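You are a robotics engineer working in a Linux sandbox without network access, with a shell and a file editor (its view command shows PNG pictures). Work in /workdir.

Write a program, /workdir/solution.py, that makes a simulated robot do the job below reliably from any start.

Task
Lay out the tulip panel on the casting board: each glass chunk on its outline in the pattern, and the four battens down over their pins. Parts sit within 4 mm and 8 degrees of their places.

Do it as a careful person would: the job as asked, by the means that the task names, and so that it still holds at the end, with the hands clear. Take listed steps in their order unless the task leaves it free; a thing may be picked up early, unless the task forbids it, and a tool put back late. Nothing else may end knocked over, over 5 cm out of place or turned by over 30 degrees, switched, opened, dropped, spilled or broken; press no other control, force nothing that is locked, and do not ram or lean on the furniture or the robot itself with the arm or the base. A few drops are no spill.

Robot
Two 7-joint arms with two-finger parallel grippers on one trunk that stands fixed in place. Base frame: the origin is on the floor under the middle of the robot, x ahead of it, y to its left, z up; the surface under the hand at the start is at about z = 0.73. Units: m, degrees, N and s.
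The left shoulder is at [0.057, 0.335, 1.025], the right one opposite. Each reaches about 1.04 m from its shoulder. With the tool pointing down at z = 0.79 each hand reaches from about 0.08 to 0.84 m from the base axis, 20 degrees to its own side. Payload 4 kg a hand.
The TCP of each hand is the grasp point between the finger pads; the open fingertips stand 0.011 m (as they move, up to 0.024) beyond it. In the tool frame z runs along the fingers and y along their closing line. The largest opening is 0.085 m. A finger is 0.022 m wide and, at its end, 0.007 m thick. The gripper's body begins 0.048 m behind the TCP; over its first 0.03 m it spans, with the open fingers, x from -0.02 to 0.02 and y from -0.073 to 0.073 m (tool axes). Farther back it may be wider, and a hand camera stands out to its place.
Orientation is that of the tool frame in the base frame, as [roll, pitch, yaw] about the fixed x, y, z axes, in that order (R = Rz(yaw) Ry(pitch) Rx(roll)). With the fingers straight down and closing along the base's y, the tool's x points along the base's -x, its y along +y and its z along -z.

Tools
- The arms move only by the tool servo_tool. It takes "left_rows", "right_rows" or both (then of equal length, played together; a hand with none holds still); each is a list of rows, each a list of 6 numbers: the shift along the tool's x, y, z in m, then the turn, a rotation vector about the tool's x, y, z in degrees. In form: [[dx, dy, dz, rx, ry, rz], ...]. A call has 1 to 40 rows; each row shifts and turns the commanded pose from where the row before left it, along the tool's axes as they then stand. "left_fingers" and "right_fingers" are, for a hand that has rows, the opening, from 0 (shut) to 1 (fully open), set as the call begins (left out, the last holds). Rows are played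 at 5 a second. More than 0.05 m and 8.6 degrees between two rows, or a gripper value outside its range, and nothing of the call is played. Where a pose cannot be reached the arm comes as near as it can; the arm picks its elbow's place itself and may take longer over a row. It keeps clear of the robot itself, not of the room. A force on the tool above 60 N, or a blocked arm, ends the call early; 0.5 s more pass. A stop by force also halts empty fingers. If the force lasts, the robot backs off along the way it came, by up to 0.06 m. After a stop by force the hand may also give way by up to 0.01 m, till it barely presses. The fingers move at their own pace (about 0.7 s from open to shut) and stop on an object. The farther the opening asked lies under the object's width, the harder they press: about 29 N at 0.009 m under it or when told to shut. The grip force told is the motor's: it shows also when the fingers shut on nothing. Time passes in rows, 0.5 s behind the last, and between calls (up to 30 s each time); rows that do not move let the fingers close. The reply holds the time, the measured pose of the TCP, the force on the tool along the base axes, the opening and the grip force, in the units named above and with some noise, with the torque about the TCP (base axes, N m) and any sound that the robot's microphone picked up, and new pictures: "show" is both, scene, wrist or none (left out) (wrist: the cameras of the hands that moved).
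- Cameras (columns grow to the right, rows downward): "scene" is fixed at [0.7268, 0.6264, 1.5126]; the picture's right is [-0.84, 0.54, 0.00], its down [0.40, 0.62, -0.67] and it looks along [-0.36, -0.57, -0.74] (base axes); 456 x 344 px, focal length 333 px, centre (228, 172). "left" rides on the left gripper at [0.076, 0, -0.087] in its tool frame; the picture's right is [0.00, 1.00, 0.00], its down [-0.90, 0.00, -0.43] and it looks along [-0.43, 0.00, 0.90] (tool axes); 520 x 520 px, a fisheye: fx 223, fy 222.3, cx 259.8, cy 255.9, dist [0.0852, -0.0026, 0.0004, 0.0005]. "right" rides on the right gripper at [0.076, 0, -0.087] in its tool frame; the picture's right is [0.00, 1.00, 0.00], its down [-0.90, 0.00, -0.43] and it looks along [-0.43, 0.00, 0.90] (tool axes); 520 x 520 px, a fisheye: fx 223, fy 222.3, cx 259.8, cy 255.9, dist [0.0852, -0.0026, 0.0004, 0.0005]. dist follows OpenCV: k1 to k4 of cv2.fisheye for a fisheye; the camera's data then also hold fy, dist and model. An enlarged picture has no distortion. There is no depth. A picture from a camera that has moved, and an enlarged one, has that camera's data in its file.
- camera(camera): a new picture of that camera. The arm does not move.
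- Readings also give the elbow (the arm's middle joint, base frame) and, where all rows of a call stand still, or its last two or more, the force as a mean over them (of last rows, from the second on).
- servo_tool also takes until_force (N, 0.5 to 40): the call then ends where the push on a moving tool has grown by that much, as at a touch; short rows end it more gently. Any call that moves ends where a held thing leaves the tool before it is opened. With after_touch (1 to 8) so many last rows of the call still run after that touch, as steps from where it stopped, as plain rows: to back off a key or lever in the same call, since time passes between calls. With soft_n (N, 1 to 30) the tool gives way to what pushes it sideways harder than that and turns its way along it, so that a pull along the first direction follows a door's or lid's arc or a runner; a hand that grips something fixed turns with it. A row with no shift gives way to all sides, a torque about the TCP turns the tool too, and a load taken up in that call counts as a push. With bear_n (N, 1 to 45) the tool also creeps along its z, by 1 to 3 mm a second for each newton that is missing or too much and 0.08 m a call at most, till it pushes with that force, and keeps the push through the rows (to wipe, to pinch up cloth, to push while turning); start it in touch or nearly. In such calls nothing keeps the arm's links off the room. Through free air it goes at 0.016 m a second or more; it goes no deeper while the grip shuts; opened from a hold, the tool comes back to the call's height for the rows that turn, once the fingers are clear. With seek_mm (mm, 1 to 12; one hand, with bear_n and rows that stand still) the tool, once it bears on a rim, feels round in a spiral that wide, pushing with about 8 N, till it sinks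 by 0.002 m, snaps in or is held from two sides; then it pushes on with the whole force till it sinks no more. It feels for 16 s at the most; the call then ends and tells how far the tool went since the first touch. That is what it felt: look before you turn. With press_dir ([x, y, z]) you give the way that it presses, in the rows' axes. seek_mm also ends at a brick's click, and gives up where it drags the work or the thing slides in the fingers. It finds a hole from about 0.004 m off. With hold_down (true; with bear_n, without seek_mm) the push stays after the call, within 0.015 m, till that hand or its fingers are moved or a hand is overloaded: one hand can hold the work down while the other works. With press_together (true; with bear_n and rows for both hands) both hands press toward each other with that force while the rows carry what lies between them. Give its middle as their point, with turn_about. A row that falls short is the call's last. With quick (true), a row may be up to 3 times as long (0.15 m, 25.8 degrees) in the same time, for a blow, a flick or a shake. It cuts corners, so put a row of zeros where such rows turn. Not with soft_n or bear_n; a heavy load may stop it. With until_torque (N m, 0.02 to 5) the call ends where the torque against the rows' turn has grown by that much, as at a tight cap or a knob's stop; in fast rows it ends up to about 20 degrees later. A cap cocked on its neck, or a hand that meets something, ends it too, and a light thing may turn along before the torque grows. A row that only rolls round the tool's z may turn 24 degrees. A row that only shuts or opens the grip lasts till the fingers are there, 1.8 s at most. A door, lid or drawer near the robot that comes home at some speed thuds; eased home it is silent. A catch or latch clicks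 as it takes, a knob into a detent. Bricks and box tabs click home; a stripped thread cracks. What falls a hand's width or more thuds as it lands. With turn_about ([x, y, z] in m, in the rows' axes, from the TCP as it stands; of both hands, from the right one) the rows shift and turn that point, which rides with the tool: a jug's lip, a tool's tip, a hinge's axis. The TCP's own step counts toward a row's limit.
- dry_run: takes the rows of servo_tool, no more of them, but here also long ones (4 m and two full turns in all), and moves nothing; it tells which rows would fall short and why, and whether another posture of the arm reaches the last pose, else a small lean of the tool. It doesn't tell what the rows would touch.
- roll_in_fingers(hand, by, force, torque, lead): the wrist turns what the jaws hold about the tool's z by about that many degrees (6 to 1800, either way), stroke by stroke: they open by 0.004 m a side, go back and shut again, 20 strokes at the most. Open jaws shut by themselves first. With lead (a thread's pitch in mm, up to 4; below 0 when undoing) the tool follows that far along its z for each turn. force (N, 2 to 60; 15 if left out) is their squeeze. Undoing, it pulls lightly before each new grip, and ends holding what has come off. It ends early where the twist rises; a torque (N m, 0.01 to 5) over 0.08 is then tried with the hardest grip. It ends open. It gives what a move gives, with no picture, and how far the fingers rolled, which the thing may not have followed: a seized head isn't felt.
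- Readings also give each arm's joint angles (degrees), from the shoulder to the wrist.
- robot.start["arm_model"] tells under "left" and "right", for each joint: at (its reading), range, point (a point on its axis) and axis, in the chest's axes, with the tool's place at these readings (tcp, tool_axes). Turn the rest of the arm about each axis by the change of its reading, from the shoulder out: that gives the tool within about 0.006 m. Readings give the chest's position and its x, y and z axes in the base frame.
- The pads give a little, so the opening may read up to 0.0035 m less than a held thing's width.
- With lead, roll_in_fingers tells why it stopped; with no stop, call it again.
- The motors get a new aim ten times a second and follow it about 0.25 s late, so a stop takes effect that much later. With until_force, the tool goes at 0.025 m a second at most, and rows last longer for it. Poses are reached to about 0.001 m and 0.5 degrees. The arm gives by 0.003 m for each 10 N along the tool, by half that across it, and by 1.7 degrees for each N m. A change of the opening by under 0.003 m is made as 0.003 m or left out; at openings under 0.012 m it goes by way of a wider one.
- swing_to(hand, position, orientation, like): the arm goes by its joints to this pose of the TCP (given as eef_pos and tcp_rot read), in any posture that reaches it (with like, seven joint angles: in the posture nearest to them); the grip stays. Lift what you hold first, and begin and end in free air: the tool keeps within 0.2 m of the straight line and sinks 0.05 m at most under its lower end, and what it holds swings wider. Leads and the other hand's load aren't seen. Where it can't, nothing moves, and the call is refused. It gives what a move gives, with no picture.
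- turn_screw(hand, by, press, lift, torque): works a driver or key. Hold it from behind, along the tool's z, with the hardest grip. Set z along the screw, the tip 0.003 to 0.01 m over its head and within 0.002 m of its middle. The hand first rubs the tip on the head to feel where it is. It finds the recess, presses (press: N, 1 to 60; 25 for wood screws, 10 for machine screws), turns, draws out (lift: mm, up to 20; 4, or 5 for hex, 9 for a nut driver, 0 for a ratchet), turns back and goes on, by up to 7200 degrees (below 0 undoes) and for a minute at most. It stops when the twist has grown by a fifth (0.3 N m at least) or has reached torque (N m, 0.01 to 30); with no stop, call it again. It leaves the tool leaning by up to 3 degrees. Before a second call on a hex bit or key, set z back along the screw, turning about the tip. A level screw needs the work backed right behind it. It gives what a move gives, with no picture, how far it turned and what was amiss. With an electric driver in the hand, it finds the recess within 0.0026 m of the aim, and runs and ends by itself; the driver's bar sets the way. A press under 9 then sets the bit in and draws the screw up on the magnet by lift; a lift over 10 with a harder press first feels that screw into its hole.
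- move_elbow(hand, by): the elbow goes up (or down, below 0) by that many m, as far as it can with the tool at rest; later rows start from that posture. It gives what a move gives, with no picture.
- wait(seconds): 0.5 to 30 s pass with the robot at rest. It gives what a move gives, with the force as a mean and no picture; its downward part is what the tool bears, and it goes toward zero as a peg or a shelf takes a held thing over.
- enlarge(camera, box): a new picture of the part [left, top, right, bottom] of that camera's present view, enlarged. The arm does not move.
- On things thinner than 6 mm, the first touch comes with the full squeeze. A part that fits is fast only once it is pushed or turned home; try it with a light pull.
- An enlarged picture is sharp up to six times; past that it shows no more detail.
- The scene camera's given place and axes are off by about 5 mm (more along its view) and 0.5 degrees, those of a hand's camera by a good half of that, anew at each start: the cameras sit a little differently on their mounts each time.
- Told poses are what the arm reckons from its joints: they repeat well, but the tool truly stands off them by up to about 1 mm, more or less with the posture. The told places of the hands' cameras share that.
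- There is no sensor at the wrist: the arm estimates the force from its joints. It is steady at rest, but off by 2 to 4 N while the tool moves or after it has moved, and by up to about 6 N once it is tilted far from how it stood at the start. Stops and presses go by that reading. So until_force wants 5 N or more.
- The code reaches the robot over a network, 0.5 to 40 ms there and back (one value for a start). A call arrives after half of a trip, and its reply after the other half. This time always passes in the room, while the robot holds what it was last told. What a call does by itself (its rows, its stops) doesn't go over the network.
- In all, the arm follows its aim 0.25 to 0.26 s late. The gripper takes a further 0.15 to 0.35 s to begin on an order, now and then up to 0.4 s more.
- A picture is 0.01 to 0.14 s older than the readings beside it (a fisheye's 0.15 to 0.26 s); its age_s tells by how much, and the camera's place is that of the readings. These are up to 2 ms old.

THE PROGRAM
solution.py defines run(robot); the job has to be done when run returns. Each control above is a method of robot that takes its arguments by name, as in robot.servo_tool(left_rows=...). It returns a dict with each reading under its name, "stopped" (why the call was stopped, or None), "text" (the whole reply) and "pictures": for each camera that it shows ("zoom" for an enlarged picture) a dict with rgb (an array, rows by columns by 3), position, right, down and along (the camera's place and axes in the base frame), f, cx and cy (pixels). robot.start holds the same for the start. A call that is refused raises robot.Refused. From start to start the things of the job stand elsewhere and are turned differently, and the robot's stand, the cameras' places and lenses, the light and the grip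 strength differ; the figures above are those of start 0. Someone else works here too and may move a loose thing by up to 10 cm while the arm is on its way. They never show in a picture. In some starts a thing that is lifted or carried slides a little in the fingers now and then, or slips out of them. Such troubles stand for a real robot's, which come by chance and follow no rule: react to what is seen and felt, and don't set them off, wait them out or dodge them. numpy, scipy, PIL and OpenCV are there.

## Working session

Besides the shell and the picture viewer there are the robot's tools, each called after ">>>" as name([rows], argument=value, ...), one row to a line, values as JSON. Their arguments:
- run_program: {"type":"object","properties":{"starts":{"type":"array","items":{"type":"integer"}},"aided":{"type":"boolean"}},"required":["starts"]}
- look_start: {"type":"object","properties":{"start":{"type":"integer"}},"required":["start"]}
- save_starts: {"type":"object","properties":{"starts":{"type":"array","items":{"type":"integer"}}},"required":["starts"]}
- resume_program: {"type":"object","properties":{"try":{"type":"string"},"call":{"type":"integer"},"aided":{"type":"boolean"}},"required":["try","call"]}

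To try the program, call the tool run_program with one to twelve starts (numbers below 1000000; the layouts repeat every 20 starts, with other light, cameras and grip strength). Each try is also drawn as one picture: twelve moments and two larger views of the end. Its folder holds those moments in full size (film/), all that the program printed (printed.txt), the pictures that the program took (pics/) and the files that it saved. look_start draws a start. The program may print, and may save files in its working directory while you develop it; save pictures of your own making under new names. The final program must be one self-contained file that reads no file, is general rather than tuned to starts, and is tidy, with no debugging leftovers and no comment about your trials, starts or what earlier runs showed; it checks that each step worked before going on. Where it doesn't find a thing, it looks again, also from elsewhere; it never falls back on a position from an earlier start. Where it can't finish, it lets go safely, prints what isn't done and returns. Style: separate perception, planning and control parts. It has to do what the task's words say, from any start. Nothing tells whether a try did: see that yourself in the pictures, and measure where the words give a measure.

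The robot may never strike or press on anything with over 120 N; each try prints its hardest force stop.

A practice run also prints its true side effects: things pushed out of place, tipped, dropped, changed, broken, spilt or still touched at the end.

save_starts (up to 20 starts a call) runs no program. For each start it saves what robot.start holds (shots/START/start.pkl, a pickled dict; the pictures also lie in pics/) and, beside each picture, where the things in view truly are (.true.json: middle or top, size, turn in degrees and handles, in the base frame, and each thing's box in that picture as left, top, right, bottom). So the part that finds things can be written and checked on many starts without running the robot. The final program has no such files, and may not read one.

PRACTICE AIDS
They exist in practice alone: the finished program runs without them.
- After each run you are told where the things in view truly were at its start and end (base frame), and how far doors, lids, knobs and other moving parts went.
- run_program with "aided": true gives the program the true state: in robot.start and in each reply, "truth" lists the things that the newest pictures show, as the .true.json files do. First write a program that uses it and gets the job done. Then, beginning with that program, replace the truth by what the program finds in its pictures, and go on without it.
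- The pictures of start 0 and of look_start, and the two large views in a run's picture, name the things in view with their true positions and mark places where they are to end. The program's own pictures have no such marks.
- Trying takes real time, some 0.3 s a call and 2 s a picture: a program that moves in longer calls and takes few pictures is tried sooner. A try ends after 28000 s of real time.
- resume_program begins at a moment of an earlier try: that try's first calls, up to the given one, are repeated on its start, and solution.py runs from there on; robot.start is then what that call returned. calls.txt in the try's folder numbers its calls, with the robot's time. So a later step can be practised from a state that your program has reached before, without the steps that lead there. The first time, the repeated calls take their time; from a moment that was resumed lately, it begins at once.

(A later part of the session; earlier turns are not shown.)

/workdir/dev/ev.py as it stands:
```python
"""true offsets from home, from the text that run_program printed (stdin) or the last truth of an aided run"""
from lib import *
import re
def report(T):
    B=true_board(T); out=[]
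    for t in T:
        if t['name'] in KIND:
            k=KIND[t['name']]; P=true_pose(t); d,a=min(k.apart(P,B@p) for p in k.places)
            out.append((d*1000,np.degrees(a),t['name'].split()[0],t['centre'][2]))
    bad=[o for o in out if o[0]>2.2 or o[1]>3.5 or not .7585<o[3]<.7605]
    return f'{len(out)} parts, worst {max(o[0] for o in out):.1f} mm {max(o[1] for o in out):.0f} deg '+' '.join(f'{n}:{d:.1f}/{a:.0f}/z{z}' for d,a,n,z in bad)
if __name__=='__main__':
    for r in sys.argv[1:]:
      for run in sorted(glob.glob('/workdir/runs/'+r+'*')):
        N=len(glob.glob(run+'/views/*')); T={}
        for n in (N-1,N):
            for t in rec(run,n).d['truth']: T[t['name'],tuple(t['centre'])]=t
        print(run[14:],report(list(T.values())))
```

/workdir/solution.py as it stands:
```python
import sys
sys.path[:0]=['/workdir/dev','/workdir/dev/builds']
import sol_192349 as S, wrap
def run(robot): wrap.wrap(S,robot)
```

```bash
cd /workdir; (cd dev; python ev.py 033); dev/odd.sh 033_start106 033_start91 033_start92 033_start94 033_start95 033_start96 033_start97 033_start98 | cut -c1-140 | grep -v "FINAL\|revise\|FOUND\|slide v\|lowered"; wc -l /tmp/shove.txt /tmp/drop.txt; grep -h "LEFT\|Error\|troubles [3-9]" /tmp/shove.txt /tmp/drop.txt; tail -qn1 /tmp/shove.txt /tmp/drop.txt
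```

```text
033_start106 14 parts, worst 1.8 mm 1 deg 
033_start91 14 parts, worst 1.7 mm 1 deg 
033_start92 14 parts, worst 1.9 mm 1 deg 
033_start94 14 parts, worst 1.8 mm 1 deg 
033_start95 14 parts, worst 2.5 mm 1 deg teal:2.5/0/z0.759
033_start96 14 parts, worst 1.8 mm 1 deg 
033_start97 14 parts, worst 1.9 mm 1 deg 
033_start98 14 parts, worst 2.1 mm 1 deg 
== 033_start106
r 77 c30 find orange chunk v12,13,14 0.49 at[374 198 751] t0/0 err[-0.1 0.2 -0. ] y1  
r 77 c30 find red chunk v12,13,14 0.49 at[383 327 751] t0/0 err[ 0.7 -0.3 -0. ] y0  
r 77 c30 find yellow chunk v12,13,14 0.37 at[494 270 746] t90/0 err[-0.5 -1.4 -4.8] y14 MISSING  
r 77 c30 find cream chunk v12,13,14 0.49 at[420 250 751] t0/0 err[-0.1 0.3 0. ] y-0  
r 77 c30 find teal chunk v12,13,14 0.39 at[575 267 751] t0/0 err[-0.1 0.6 -0. ] y-0  
r 77 c30 find purple chunk v12,13,14 0.40 at[347 441 748] t22/18 err[-0.1 0.3 0.9] y1  
r 77 c30 SEEK yellow chunk 1 
r 77 c30 search 
r 132 c42 NO board l v18,19,20 [490. -16.4 748. ] y-91.18 err[-0. -0.4] 
r 201 c70 find teal chunk v31,32,33 0.38 at[575 267 751] t0/0 err[ 0.4 0.3 -0. ] y-0 MISSING  
r 201 c70 find yellow chunk v31,32,33 0.42 at[495 272 751] t0/0 err[0.5 0.5 0. ] y0  
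r 201 c70 find teal chunk v31,32,33 0.38 at[575 267 751] t0/0 err[ 0.4 0.3 -0. ] y-0 MISSING  
r 242 c78 SEEK teal chunk 1 
r 458 c158 find red chunk v66,67 0.49 at[531 -17 759] t0/0 err[ 0.5 -0.4 -0. ] y0 home 0.3 0.6  <red chunk>
r 471 c162 LAY yellow chunk 2 
r 635 c229 LAY teal chunk 2 
r 651 c235 NOT still there v97 0.29 
r 773 c281 NOT still there v114 0.26 <purple chunk>
r 826 c303 find purple chunk v120,121 0.64 at[424 -84 759] t0/0 err[-0.2 0.3 -0. ] y1 home 2.7 0.9 moved [-0.5 2.5 -0.4] 
r 826 c303 LAY purple chunk 2 
r 835 c307 find purple chunk v122,123 0.64 at[424 -84 759] t0/0 err[0.2 0.2 0. ] y1 home 2.7 0.8  
r 835 c307 ODD slide purple chunk 
r 852 c311 ODD drag [ 0.1 -2.7 0. ] short [0.1 1.4 0.7] 
swings 1 real  1522
== 033_start91
r 443 c154 find cream chunk v55,56 0.78 at[396 -13 759] t0/0 err[ 0.4 -0.3 0. ] y-0 home 2.9 0.0 moved [1.7 0.5 0.1] <cream chunk>
r 443 c154 LAY cream chunk 2 
r 451 c158 find cream chunk v57,58 0.77 at[395 -14 759] t0/0 err[ 0. -0.8 -0. ] y-0 home 2.9 0.1  
r 451 c158 ODD slide cream chunk 
r 463 c161 ODD drag [-2.6 -1.2 -0.2] short [1.9 0.8 0.5] 
r 918 c347 LAY blue chunk 2 
r 929 c351 find blue chunk v129,130 0.88 at[ 313 -112 759] t0/0 err[-0.5 -0.9 0. ] y-1 home 2.6 2.8  
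r 929 c351 ODD slide blue chunk 
r 942 c354 ODD drag [-0.2 2.6 -0.2] short [ 0.5 -0.1 0.3] 
swings 3 real  1362
== 033_start92
r 81 c30 find purple chunk v12,13,14 0.47 at[318 380 751] t0/0 err[-0.3 -1.1 0. ] y0  
r 202 c68 LAY blue chunk 2 
r 213 c72 find blue chunk v29,30 0.82 at[536 -93 759] t0/0 err[-0.1 -0.3 0. ] y0 home 3.4 0.1  
r 213 c72 ODD slide blue chunk 
r 231 c77 ODD drag [-3.1 -1.5 -0. ] short [0.9 1. 0.4] 
r 775 c291 hand_over <short batten>
r 926 c346 STOP ['seek'] stopped in row 1 (right hand): it sank and bears again, or is held from two sides; the commanded pose is now the me
r 926 c346 sought [ -2.2 0.9 -10.6] 01, 1.025] chest axes: [[1.0, 0.0, 0.0], [0.0, 1.0, 0.0], [0.0, 0.0, 1.0]] stopped in row 1 (right hand)
swings 0 real  1376
== 033_start94
swings 0 real  1189
== 033_start95
r 534 c201 hand_over <brown chunk>
r 559 c211 board NOT unmoved v79 
r 643 c243 find purple chunk v89,90 0.78 at[414 -24 759] t0/0 err[-0.4 0.3 0. ] y0 home 2.1 0.1 moved [ 1.4 -0.7 0.1] <purple chunk>
r 719 c276 LAY purple chunk 2 
r 735 c280 find purple chunk v104,105 0.70 at[415 -25 759] t0/0 err[ 0.8 -0.4 0. ] y0 home 2.3 0.1  
r 735 c280 ODD slide purple chunk 
r 747 c283 ODD drag [-2.3 0.5 -0.2] short [ 2.3 -0.7 1.1] 
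r 905 c350 LAY purple chunk 3 
swings 0 real  1320
== 033_start96
r 90 c30 find orange chunk v12,13,14 0.48 at[367 153 751] t0/0 err[-0.8 0.6 -0. ] y0  
r 90 c30 find red chunk v12,13,14 0.45 at[375 283 751] t0/0 err[0.2 0.4 0. ] y-0  
r 90 c30 find yellow chunk v12,13,14 0.38 at[453 203 751] t0/0 err[-0.7 -0.5 0. ] y-0  
r 90 c30 find teal chunk v12,13,14 0.43 at[575 228 751] t0/0 err[-0.9 -0.6 -0. ] y0  
r 145 c42 board NOT unmoved v19 <blue chunk>
r 702 c258 STOP ['travel'] stopped in row 6 (right hand): the held thing left the tool; the commanded pose is now the measured one <short ba
r 702 c258 TROUBLE travel the short batten slipped out of the fingers 
r 714 c264 find short batten v101,102,103 0.86 at[ 480 -172 771] t18/18 err[-1. -0.1 -1.1] y-0 home 11.8 18.4 moved [ 0. 4.6 18.9] 
r 714 c264 LAY short batten 2 
r 724 c268 find short batten v104,105 0.83 at[ 481 -172 771] t16/18 err[-0.5 0.3 -0.9] y-0 home 12.3 16.1  
r 735 c272 find short batten v104,105,106,107 0.81 at[ 480 -172 772] t17/18 err[-0.6 -0.1 -0.5] y-0 home 12.6 16.9  
r 838 c316 STOP ['travel'] stopped in row 5 (right hand): the held thing left the tool; the commanded pose is now the measured one <long bat
r 838 c316 TROUBLE travel the long batten slipped out of the fingers 
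r 850 c322 LAY long batten 2 
swings 0 real  1422
== 033_start97
r 84 c31 find purple chunk v12,13,14 0.42 at[317 284 749] t14/15 err[-0.1 -0.3 0.2] y-0  
swings 1 real  1255
== 033_start98
r 273 c98 STOP ['travel'] stopped in row 4 (left hand): the held thing left the tool; the commanded pose is now the measured one <red chunk>
r 273 c98 TROUBLE travel the red chunk slipped out of the fingers 
r 286 c104 LAY red chunk 2 
r 508 c192 STOP ['travel'] stopped in row 6 (left hand): the held thing left the tool; the commanded pose is now the measured one <teal chun
r 508 c192 TROUBLE travel the teal chunk slipped out of the fingers 
r 521 c198 LAY teal chunk 2 
r 564 c217 find teal chunk v83,84 0.77 at[397 -58 759] t0/0 err[ 0.1 0.5 -0. ] y0 home 2.1 0.0 moved [-2.1 -0.4 -4.8] 
swings 0 real  1357
  55 /tmp/shove.txt
  24 /tmp/drop.txt
  79 total
drop 574 teal chunk t120 z746 gap6 off ops 13 troubles 8 LEFT teal chunk 124s
shove 432 long batten t0 z752 gap1 off ops 15 P:lon troubles 1  17s
drop 705 brown chunk t0 z759 gap9 on ops 14 drag troubles 0  9s
```

```bash
cd /workdir; ls; ls dev src; wc -l src/*.py; cat dev/mk.sh
```

```text
dev
pics
runs
shots
solution.py
src
start0
view
dev:
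__pycache__
ba.pkl
ba.py
bright.pkl
builds
cal.pkl
col.pkl
collect.py
ev.py
evt.py
ex.py
final_v4.py
found.pkl
g1.py
geo.py
hand2.pkl
hand_items.pkl
hand_res.pkl
holds_old.pkl
hue.pkl
kin.py
lib.py
mk.sh
mkres.sh
mont.py
norm.pkl
o1.py
odd.sh
old
pins.py
res.py
settle_new.pkl
settle_new2.pkl
settle_old.pkl
sol.py
src_v1
src_v2
src_v3
src_v4
sub.py
t028.txt
t1.py
t2.py
t3.py
t4.py
t_bias.py
t_board.py
t_board2.py
t_bright.py
t_cal.py
t_clear.py
t_col.py
t_conv.py
t_drags.py
t_find.py
t_flip.py
t_ghost.py
t_graze.py
t_hand.py
t_hand2.py
t_hand3.py
t_hue.py
t_logic.py
t_norm.py
t_off.py
t_plan.py
t_real.py
t_rests.py
t_seq.py
t_settle.py
t_starve.py
t_study.py
t_survey.py
t_unm.py
t_white.py
t_x.py
tile.py
white.pkl
wrap.py

src:
a_model.py
b_view.py
c_parts.py
c_plate.py
c_track.py
d_motion.py
e_plan.py
f_control.py
g_job.py
   320 src/a_model.py
   177 src/b_view.py
   282 src/c_parts.py
   109 src/c_plate.py
   114 src/c_track.py
   135 src/d_motion.py
   372 src/e_plan.py
   207 src/f_control.py
   405 src/g_job.py
  2121 total
#!/bin/bash
# builds the development solution.py: a frozen copy of the sources plus the logging wrapper
cd /workdir; n=sol_$(date +%H%M%S); mkdir -p dev/builds; cat src/*.py > dev/builds/$n.py; cp dev/builds/$n.py dev/sol.py
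cat > solution.py <<E2
import sys
sys.path[:0]=['/workdir/dev','/workdir/dev/builds']
import $n as S, wrap
def run(robot): wrap.wrap(S,robot)
E2
python -c "import sys; sys.path.insert(0,'/workdir/dev'); import sol"
```

```bash
cd /workdir; cat src/a_model.py src/b_view.py
```

```text
"""Lay out the tulip panel: ten glass chunks on their outlines, then four battens over their pins.

The file has five parts: the shapes of the job, perception, planning, control, and the job itself.
Lengths are in metres and angles in radians unless a name says otherwise. A pose is a 4 x 4 matrix;
most helpers also take stacks of poses or points.
"""
from contextlib import contextmanager, suppress
from dataclasses import dataclass, field, replace
from functools import cache, partial
from itertools import accumulate, combinations, islice, permutations, product
from typing import NamedTuple

import cv2
import numpy as np
from scipy.optimize import least_squares
from scipy.spatial.transform import Rotation

MM = 0.001
DEG = np.pi / 180
UP = np.array([0.0, 0.0, 1.0])
HANDS = ("left", "right")


# ======================================================================================
# Shapes: poses, convex solids, the panel, its parts and the gripper
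# ======================================================================================

def pose(position=(0, 0, 0), rotvec=(0, 0, 0)):
    """The pose, or stack of poses, with this origin and rotation vector."""
    position, rotvec = np.broadcast_arrays(np.asarray(position, float), np.asarray(rotvec, float))
    out = np.zeros(position.shape[:-1] + (4, 4))
    turn = Rotation.from_rotvec(rotvec.reshape(-1, 3).copy()).as_matrix()
    out[..., :3, :3] = turn.reshape(position.shape + (3,))
    out[..., :3, 3] = position
    out[..., 3, 3] = 1
    return out


def frame(origin, x_axis, y_axis):
    """The pose whose x and y axes point (as nearly as they can) the given ways."""
    x_axis = unit(np.asarray(x_axis, float))
    z_axis = unit(np.cross(x_axis, y_axis))
    out = pose(origin)
    out[:3, :3] = np.column_stack([x_axis, np.cross(z_axis, x_axis), z_axis])
    return out


def inverse(poses):
    out = np.array(poses)
    out[..., :3, :3] = np.swapaxes(poses[..., :3, :3], -1, -2)
    out[..., :3, 3:] = -out[..., :3, :3] @ poses[..., :3, 3:]
    return out


def carry(poses, points):
    """Points (n, 3) given in a frame, or in each of a stack of frames, in the outer frame."""
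    return points @ np.swapaxes(poses[..., :3, :3], -1, -2) + poses[..., None, :3, 3]


def shifted(poses, offset):
    """The poses moved by an offset along the outer frame's axes."""
    out = np.array(poses)
    out[..., :3, 3] += offset
    return out


def turned(poses, rotvec):
    """The poses turned where they stand, about the outer frame's axes."""
    out = pose(rotvec=rotvec) @ poses
    out[..., :3, 3] = poses[..., :3, 3]
    return out


def rotvec_of(poses):
    turn = poses[..., :3, :3]
    return Rotation.from_matrix(turn.reshape(-1, 3, 3)).as_rotvec().reshape(turn.shape[:-1])


def angle_between(a, b):
    return np.linalg.norm(rotvec_of(inverse(a) @ b), axis=-1)


def yaw_of(poses):
    return np.arctan2(poses[..., 1, 0], poses[..., 0, 0])


def unit(vectors):
    return vectors / np.maximum(np.linalg.norm(vectors, axis=-1, keepdims=True), 1e-12)


def wrapped(angle):
    return (angle + np.pi) % (2 * np.pi) - np.pi


def at_height(points, z):
    return np.column_stack([points, np.full(len(points), z)])


def rectangle(length, width):
    return np.array([(-1, -1), (1, -1), (1, 1), (-1, 1)]) * (length / 2, width / 2)


def along_polygon(corners, spacing, trim=0.0):
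    """Evenly spaced points on an anticlockwise polygon's sides, with the outward normals."""
    points, normals = [], []
    for a, b in zip(corners, np.roll(corners, -1, 0)):
        length = np.linalg.norm(b - a)
        way = (b - a) / length
        count = max(2, int((length - 2 * trim) / spacing) + 1)
        points.append(a + np.linspace(trim, length - trim, count)[:, None] * way)
        normals.append(np.tile([way[1], -way[0]], (count, 1)))
    return np.vstack(points), np.vstack(normals)


class Prism:
    """A convex solid: an anticlockwise polygon drawn out along z from `low` to `high`.

    A `chamfer` (height, smaller polygon) takes off the top edges. The faces are numbered:
    bottom, top, sides, chamfers.
    """

    def __init__(self, outline, low, high, chamfer=None):
        self.outline = outline = np.asarray(outline, float)
        rings = [at_height(outline, low), at_height(outline, high)]
        if chamfer is not None:
            rings[1:] = at_height(outline, high - chamfer[0]), at_height(chamfer[1], high)
        n = len(outline)
        self.corners = np.vstack(rings)
        walls = [unit(np.cross(np.roll(lower, -1, 0) - lower, upper - lower))
                 for lower, upper in zip(rings, rings[1:])]
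        self.normals = np.vstack([-UP, UP, *walls])
        self.offsets = (self.corners @ self.normals.T).max(0)
        edges = []  # Each as (corner, corner, face, face).
        for ring, i in product(range(len(rings)), range(n)):
            here, after, is_last = ring * n + i, ring * n + (i + 1) % n, ring == len(rings) - 1
            edges.append((here, after, 2 + here - n if ring else 0, 1 if is_last else 2 + here))
            if not is_last:
                edges.append((after, after + n, 2 + here, 2 + after))
        self.edges = np.array(edges)
        # Planes that touch the edges keep distances from shrinking round sharp corners.
        bevels = unit(self.normals[self.edges[:, 2]] + self.normals[self.edges[:, 3]])
        self._planes = np.vstack([self.normals, bevels])
        self._reach = (self.corners @ self._planes.T).max(0)

    def distance(self, points):
        """How far the hull of the points (n, 3) lies outside; never more than the true gap."""
        return ((points @ self._planes.T).min(-2) - self._reach).max(-1)

    def edge_points(self, spacing):
        ends = self.corners[self.edges[:, :2]]
        return np.vstack([np.linspace(a, b, int(np.linalg.norm(b - a) / spacing) + 2)
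                          for a, b in ends])

    def hides(self, eye, points, margin):
        """Which of the points lie behind or in the solid, grown by `margin`, seen from `eye`."""
        start = self._planes @ eye - self._reach - margin
        rate = (points - eye) @ self._planes.T
        crossing = -start / np.where(np.abs(rate) < 1e-12, 1e-12, rate)
        enters = np.where(rate < 0, crossing, 0).max(-1)
        leaves = np.where(rate >= 0, crossing, 1).min(-1)
        return enters < leaves


def box(*ranges_mm):
    (x0, x1), (y0, y1), heights = np.array(ranges_mm) * MM
    return Prism([(x0, y0), (x1, y0), (x1, y1), (x0, y1)], *heights)


def gap(these, those):
    """The least distance between two lists of (solid, pose); the poses may be stacks."""
    least = 1.0
    for (a, a_lies), (b, b_lies) in product(these, those):
        b_in_a = inverse(a_lies) @ b_lies
        least = np.minimum(least, np.maximum(a.distance(carry(b_in_a, b.corners)),
                                             b.distance(carry(inverse(b_in_a), a.corners))))
    return least


def lowest(pieces):
    """The height of the lowest corner in a list of (solid, pose); the poses may be stacks."""
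    return np.min([carry(lies, solid.corners)[..., 2].min(-1) for solid, lies in pieces], axis=0)


# The panel. The board's frame has its origin in the middle of the top face and the tulip upright
# along y. The outlines are in millimetres, in an order that leaves the fingers room beside each.
OUTLINES = {
    "blue": [(-102, 14), (-72, 32), (-72, 78), (-102, 78)],
    "pink": [(-31, 12), (-31, 48), (-57, 78), (-57, 24)],
    "orange": [(31, 12), (57, 24), (57, 78), (31, 48)],
    "red": [(-16, 12), (16, 12), (16, 60), (0, 78), (-16, 60)],
    "yellow": [(88 + 17.5 * np.cos(a), 60 + 17.5 * np.sin(a))
               for a in np.arange(22.5, 360, 45) * DEG],
    "cream": [(-10, -78), (10, -62), (10, -3), (-10, -3)],
    "green": [(-25, -48), (-25, -18), (-70, 0), (-98, -2), (-80, -26)],
    "teal": [(25, -48), (76, -24), (92, 12), (66, 2), (25, -18)],
    "brown": [(-102, -78), (-28, -78), (-44, -55), (-102, -55)],
    "purple": [(28, -78), (102, -78), (102, -49), (54, -49)],
}
TABLE_Z = 0.73
TRAY_HEIGHT = 10 * MM
SLAB = box((-2000, 2000), (-2000, 2000), (-100, 0))
BOARD_HEIGHT, BOARD_BEVEL = 18 * MM, 0.75 * MM
BOARD = Prism(rectangle(288 * MM, 236 * MM), -BOARD_HEIGHT, 0)
PIN_HEIGHT = 16 * MM
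PIN = Prism(rectangle(6 * MM, 6 * MM), 0, PIN_HEIGHT)
GLASS_HEIGHT, CHAMFER, TOP_SCALE = 22 * MM, 3 * MM, 0.88
MARK_SPACING = 3 * MM
BATTEN_WIDTH, BATTEN_HEIGHT, HOLE_RADIUS = 20 * MM, 24 * MM, 3.75 * MM


class Kind:
    """A sort of part. Its frame sits at its centre of mass, with z up as it lies on the board."""

    def __init__(self, name, colour, solid, places, symmetries=(), holes=()):
        self.name, self.colour, self.solid = name, colour, solid
        self.height = height = solid.offsets[:2].sum()
        self.places = [shifted(place, UP * height / 2) for place in places]
        self.symmetries = pose(rotvec=[(0, 0, 0), *symmetries])
        self.holes = np.array(holes, float).reshape(-1, 3)
        self.is_batten = len(holes) > 0
        self.radius = np.linalg.norm(self.solid.corners, axis=1).max()
        sides = np.roll(solid.outline, -1, 0) - solid.outline
        self.lengthwise = unit(np.r_[max(sides, key=np.linalg.norm), 0])
        self.rests, self.marks = self._rests(), self._marks()

    def _rests(self):
        """The different ways in which the part can lie on a level floor at z = 0."""
        rests = []
        for normal, height in zip(self.solid.normals, self.solid.offsets):
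            side = np.cross(normal, (1, 0.1, 0.01))
            rest = shifted(inverse(frame((0, 0, 0), side, np.cross(side, normal))), UP * height)
            stable = self.solid.distance(normal[None] * height) < 1e-6
            known = any((rest @ self.symmetries)[:, 2, :3].dot(other[2, :3]).max() > 0.999
                        for other in rests)
            if stable and height < 22 * MM and not known:
                rests.append(rest)
        return rests

    def _marks(self):
        """Points on the edges and round the holes, with the edge's way and its two faces at each.

        Seen from outside, the first face lies to the right of the way.
        """
        marks = []
        for a, b, *faces in self.solid.edges:
            a, b = self.solid.corners[[a, b]]
            count = min(round(np.linalg.norm(b - a) / MARK_SPACING), 24)
            way = unit(np.cross(*self.solid.normals[faces[::-1]]))
            marks += [(a + (i + 0.5) / count * (b - a), way, faces) for i in range(count)]
        for hole, face, angle in product(self.holes, (0, 1), np.arange(12) * 30 * DEG):
            spoke = np.array([np.cos(angle), np.sin(angle), 0])
            marks.append((hole + spoke * HOLE_RADIUS + self.solid.normals[face] * self.height / 2,
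                          np.cross(self.solid.normals[face], spoke), (face, face)))
        return [np.array(column) for column in zip(*marks)]

    def nearest_alike(self, lies, other):
        """Of the poses that look the same as `lies`, the one turned most like `other`."""
        alike = lies @ self.symmetries
        return alike[np.argmin(angle_between(alike, other))]

    def apart(self, a, b):
        """The distance and the angle between two poses of the part."""
        return np.linalg.norm(a[:3, 3] - b[:3, 3]), angle_between(self.nearest_alike(a, b), b)

    def is_near(self, a, b, distance, angle):
        return bool((np.array(self.apart(a, b)) < (distance, angle)).all())

    def tilt(self, lies):
        return np.arccos(np.clip((lies @ self.symmetries)[:, 2, 2].max(), -1, 1))


def glass_kind(colour):
    outline = np.array(OUTLINES[colour], float)
    moments = cv2.moments(outline.astype(np.float32))
    centre = np.array([moments["m10"], moments["m01"]]) / moments["m00"]
    symmetries = [UP * a * DEG for a in range(45, 360, 45)] if colour == "yellow" else []
    outline = (outline - centre) * MM
    solid = Prism(outline, -GLASS_HEIGHT / 2, GLASS_HEIGHT / 2, (CHAMFER, outline * TOP_SCALE))
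    return Kind(colour + " chunk", colour, solid, [pose([*centre * MM, 0])], symmetries)


def batten_kind(name, length, hole, middle, yaw):
    places = [pose(side * np.array([*middle, 0]), UP * yaw) for side in (1, -1)]
    solid = Prism(rectangle(length, BATTEN_WIDTH), -BATTEN_HEIGHT / 2, BATTEN_HEIGHT / 2)
    return Kind(name, "wood", solid, places, np.eye(3) * np.pi, [(-hole, 0, 0), (hole, 0, 0)])


CHUNKS = [glass_kind(colour) for colour in OUTLINES]
BATTENS = [batten_kind("short batten", 172 * MM, 55 * MM, (122 * MM, 0), np.pi / 2),
           batten_kind("long batten", 264 * MM, 100 * MM, (0, 97 * MM), 0)]
PIN_FEET = np.vstack([carry(place, kind.holes) * (1, 1, 0)
                      for kind in BATTENS for place in kind.places])


def pins(board):
    return [(PIN, board @ pose(foot)) for foot in PIN_FEET]


# The gripper. A finger's frame sits on the inner edge of its tip; the rest is in the tool frame.
FULL_OPENING = 85.3 * MM
PAD_WIDTH = 22 * MM
FINGER = [box((-11, 11), (0, 7.5), (-38, 0)), box((-8, 8), (7, 13.2), (-40, -5.8)),
          box((-15, 15), (0, 22), (-46, -39)), box((-19, 19), (-2, 38), (-74, -44))]
PALM = box((-20, 20), (-73, 73), (-100, -48))
WRIST = [box((-55, 38), (-40, 40), (-145, -82)), box((38, 101), (-18, 18), (-125, -80)),
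         box((-46, 88), (-50, 50), (-180, -140)), box((-46, 46), (-46, 46), (-330, -180))]
CAMERA_ON_TOOL = frame((0.076, 0, -0.087), (0, 1, 0), (-0.902, 0, -0.431))


def tip_reach(opening):
    """How far the fingertips stand beyond the TCP: they swing on links."""
    link = 57.2 * MM
    return 24 * MM - link * (1 - np.sqrt(1 - (opening / 2 / link - 0.092) ** 2))


def gripper(tools, openings, rest=(PALM, *WRIST)):
    """The hand as a list of (solid, pose), for one tool pose and opening or for stacks of them."""
    finger = pose(np.stack([0 * openings, openings / 2, tip_reach(openings)], -1))
    fingers = [tools @ finger, tools @ pose(rotvec=UP * np.pi) @ finger]
    return [*product(FINGER, fingers), *((solid, tools) for solid in rest)]


# ======================================================================================
# Perception
# ======================================================================================

class View:
    """One picture, with its lens, its camera's place, and the solids of its hand and load."""

    def __init__(self, picture, camera, hand=(), load=()):
        self.rgb = picture["rgb"]
        self.focal = np.array([picture["f"], picture.get("fy", picture["f"])])
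        self.bend = picture["dist"] if picture.get("model") == "fisheye" else None
        # The fisheye's centre is counted from the picture's corner, not from its first pixel.
        self.centre = np.array([picture["cx"], picture["cy"]]) - (0 if self.bend is None else 0.5)
        self.told = frame(picture["position"], picture["right"], picture["down"])
        self.camera, self.hand, self.load = camera, hand, load
        self.board = pose()  # Where the print lies, whose colours must not be taken for glass.
        self.cache = {}

    @property
    def pose(self):
        return self.told @ self.camera.mount

    @property
    def eye(self):
        return self.pose[:3, 3]

    def project(self, points):
        own = (points - self.eye) @ self.pose[:3, :3]
        if self.bend is None:
            return own[..., :2] / np.maximum(own[..., 2:], 1e-3) * self.focal + self.centre
        off = np.maximum(np.linalg.norm(own[..., :2], axis=-1, keepdims=True), 1e-9)
        angle = np.arctan2(off, own[..., 2:])
        angle *= 1 + angle ** 2 * np.polyval(self.bend[::-1], angle ** 2)
        return own[..., :2] / off * angle * self.focal + self.centre

    def on_level(self, points, z):
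        """Where the lines of sight to the points meet the height z."""
        rays = points - self.eye
        return self.eye + rays * (z - self.eye[2]) / np.minimum(rays[..., 2:], -1e-3)

    def pixel_size(self, point):
        return np.linalg.norm(point - self.eye) / self.focal[0]

    def shadow(self, points):
        """The mask of the convex hull of the points, as seen in this picture."""
        mask = np.zeros(self.rgb.shape[:2], np.uint8)
        pixels = np.clip(self.project(points), -2000, 2000)
        cv2.fillConvexPoly(mask, cv2.convexHull(np.round(pixels).astype(np.int32)), 1)
        return mask

    @property
    def clear(self):
        """1 where the picture shows the room; 0 on the hand and outside the lens's circle."""
        if "clear" not in self.cache:
            blocked = np.zeros(self.rgb.shape[:2], np.uint8)
            for solid, lies in self.hand:
                blocked |= self.shadow(carry(lies, solid.edge_points(10 * MM)))
            rim = 2 * round(self.focal[0] / 150) + 1
            blocked = cv2.dilate(blocked, np.ones((rim, rim), np.uint8))
            if self.bend is not None:
                rows, columns = np.indices(blocked.shape)
                blocked |= np.hypot(columns - self.centre[0], rows - self.centre[1]) > 252
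            self.cache["clear"] = 1 - blocked.astype(np.float32)
        return self.cache["clear"]

    def shows(self, points, covers=()):
        """Which of the points are in sight, and not behind the covers: (solid, pose) pairs."""
        shown = sample(self.clear, self.project(points)) > 0.99
        for solid, lies in covers:
            own = carry(inverse(lies), np.vstack([self.eye, points]))
            shown &= ~solid.hides(own[0], own[1:], 2 * MM)
        return shown


@dataclass
class Camera:
    """What is learnt about a camera: how far it sits off its told place, and its white."""
    mount: np.ndarray = field(default_factory=pose)
    white: np.ndarray = field(default_factory=lambda: np.ones(3))


def sample(image, pixels):
    """The image's values at sub-pixel places; zero outside it."""
    shape = pixels.shape[:-1] + image.shape[2:]
    if pixels.size == 0:
        return np.zeros(shape, image.dtype)
    grid = pixels.reshape(-1, pixels.shape[-2] if pixels.ndim > 2 else 1, 2).astype(np.float32)
    return cv2.remap(image, grid, None, cv2.INTER_LINEAR).reshape(shape)


def level_grid(low, high, step, z):
    """The middles of the cells of a level map, as (rows along y, columns along x, 3)."""
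    x, y = np.meshgrid(np.arange(low[0], high[0], step), np.arange(low[1], high[1], step))
    return np.dstack([x, y, np.full_like(x, z)])


# ---- Fitting poses to edges -----------------------------------------------------------

LINE_WIDTH = 1.8 * MM
FREE, UNTILTED = np.array([(1, 1, 1, 1, 1, 1), (1, 1, 1, 0, 0, 1)])
LEVEL, SLIDING = np.array([(1, 1, 0, 0, 0, 1), (1, 0, 1, 0, 0, 0)])
ROUGH, FINE = np.array([10, 6]) * MM, np.array([5, 3, 2]) * MM


class Edges(NamedTuple):
    """Where a view should show edges, and what was found there."""
    spots: np.ndarray
    across: np.ndarray  # The outward way, square to the edge and to the line of sight.
    trust: np.ndarray  # How well an edge can be expected to show, from 0 to 1.
    offset: np.ndarray  # How far across it was found.
    plain: np.ndarray  # How plainly, from 0 to 1.

    def hits(self, slack):
        """How well each edge lies at its spot, given that the whole view may be a little off."""
        pull = self.across.T * self.trust * self.plain
        shift = np.linalg.solve(pull @ self.across + np.eye(3), pull @ self.offset)
        misses = self.offset - self.across @ unit(shift) * min(np.linalg.norm(shift), 1.2 * MM)
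        return self.trust * self.plain * np.exp(-(misses / slack) ** 2)


def find_edges(view, spots, across, trust, reach, shade, dark_line=False):
    """Look across each spot for a drop in `shade`, a function of pixels, or for a dark line."""
    if len(spots) == 0:
        return Edges(spots, across, trust, trust, trust)
    step = max(0.6 * view.pixel_size(spots.mean(0)), reach / 12)
    side = max(2, round(LINE_WIDTH / step)) if dark_line else 2
    count = int(reach / step) + side + 3
    offsets = np.arange(-count, count + 1) * step
    pixels = view.project(spots[:, None] + offsets[:, None] * across[:, None])
    profile = cv2.GaussianBlur(shade(pixels), (7, 1), 1.1)
    inner, middle, outer = profile[:, :-2 * side], profile[:, side:-side], profile[:, 2 * side:]
    response = np.minimum(inner, outer) - middle if dark_line else inner - outer
    before, peak, after = response[:, :-2], response[:, 1:-1], response[:, 2:]
    offsets = offsets[side + 1:-side - 1]
    nearness = np.maximum(1 - 0.4 * (offsets / reach) ** 2, 0)
    height = np.tanh(peak) * (peak >= np.maximum(before, after)) * nearness
    best = np.arange(len(spots)), height.argmax(1)
    bend = np.minimum(before - 2 * peak + after, -1e-9)[best]
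    offset = offsets[best[1]] + step * np.clip((before - after)[best] / (2 * bend), -1, 1)
    is_clear = view.shows(spots + (offset + 4 * step)[:, None] * across)
    return Edges(spots, across, trust, offset, np.clip(height[best] / 0.7, 0, 1) ** 2 * is_clear)


def fit_pose(edges_of, lies, size, views, reaches, freedom, axes=np.eye(3)):
    """Move a thing till its edges lie on those in the pictures, looked for within each reach.

    `freedom` marks the shifts and turns, along the columns of `axes`, that are allowed. Besides,
    blur may swell or shrink the shape, and each view as a whole may be off by a little.
    """
    basis = np.kron(np.eye(2), axes) * freedom * np.repeat([1, 1 / size], 3)
    for reach in reaches:
        rows, offsets, weights = [], [], []
        for view, which in zip(views, np.eye(len(views))):
            spots, across, trust, offset, plain = edges_of(lies, view, reach)
            motion = np.hstack([across, np.cross(spots - lies[:3, 3], across)]) @ basis
            rows.append(np.column_stack([motion, trust, np.kron(which, across)]))
            offsets.append(offset)
            weights.append(plain * trust * MM / max(view.pixel_size(lies[:3, 3]), 0.4 * MM))
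        rows, offsets, weights = np.vstack(rows), np.hstack(offsets), np.hstack(weights)
        firmness = weights.sum() * (1 if reach > 3 * MM else 0.05) + 1
        damping = np.diag([0.05] * 6 + [firmness] * (rows.shape[1] - 6))
        change = np.zeros(rows.shape[1])
        for tolerance in reach * np.array([1, 0.5, 0.35, 0.25]):
            pull = rows.T * weights / (1 + ((rows @ change - offsets) / tolerance) ** 2)
            change = np.linalg.solve(pull @ rows + damping, pull @ offsets)
        change = basis @ change[:6]
        lies = turned(shifted(lies, change[:3]), change[3:])
    return lies


def checked_edges(edges_of, lies, view):
    """The edges found close to where they should be, and how well each lies there."""
    slack = 0.3 * MM + 1.2 * view.pixel_size(lies[:3, 3])
    edges = edges_of(lies, view, min(1.2 * MM + 1.5 * slack, FINE[0]))
    return edges, edges.hits(slack)
```

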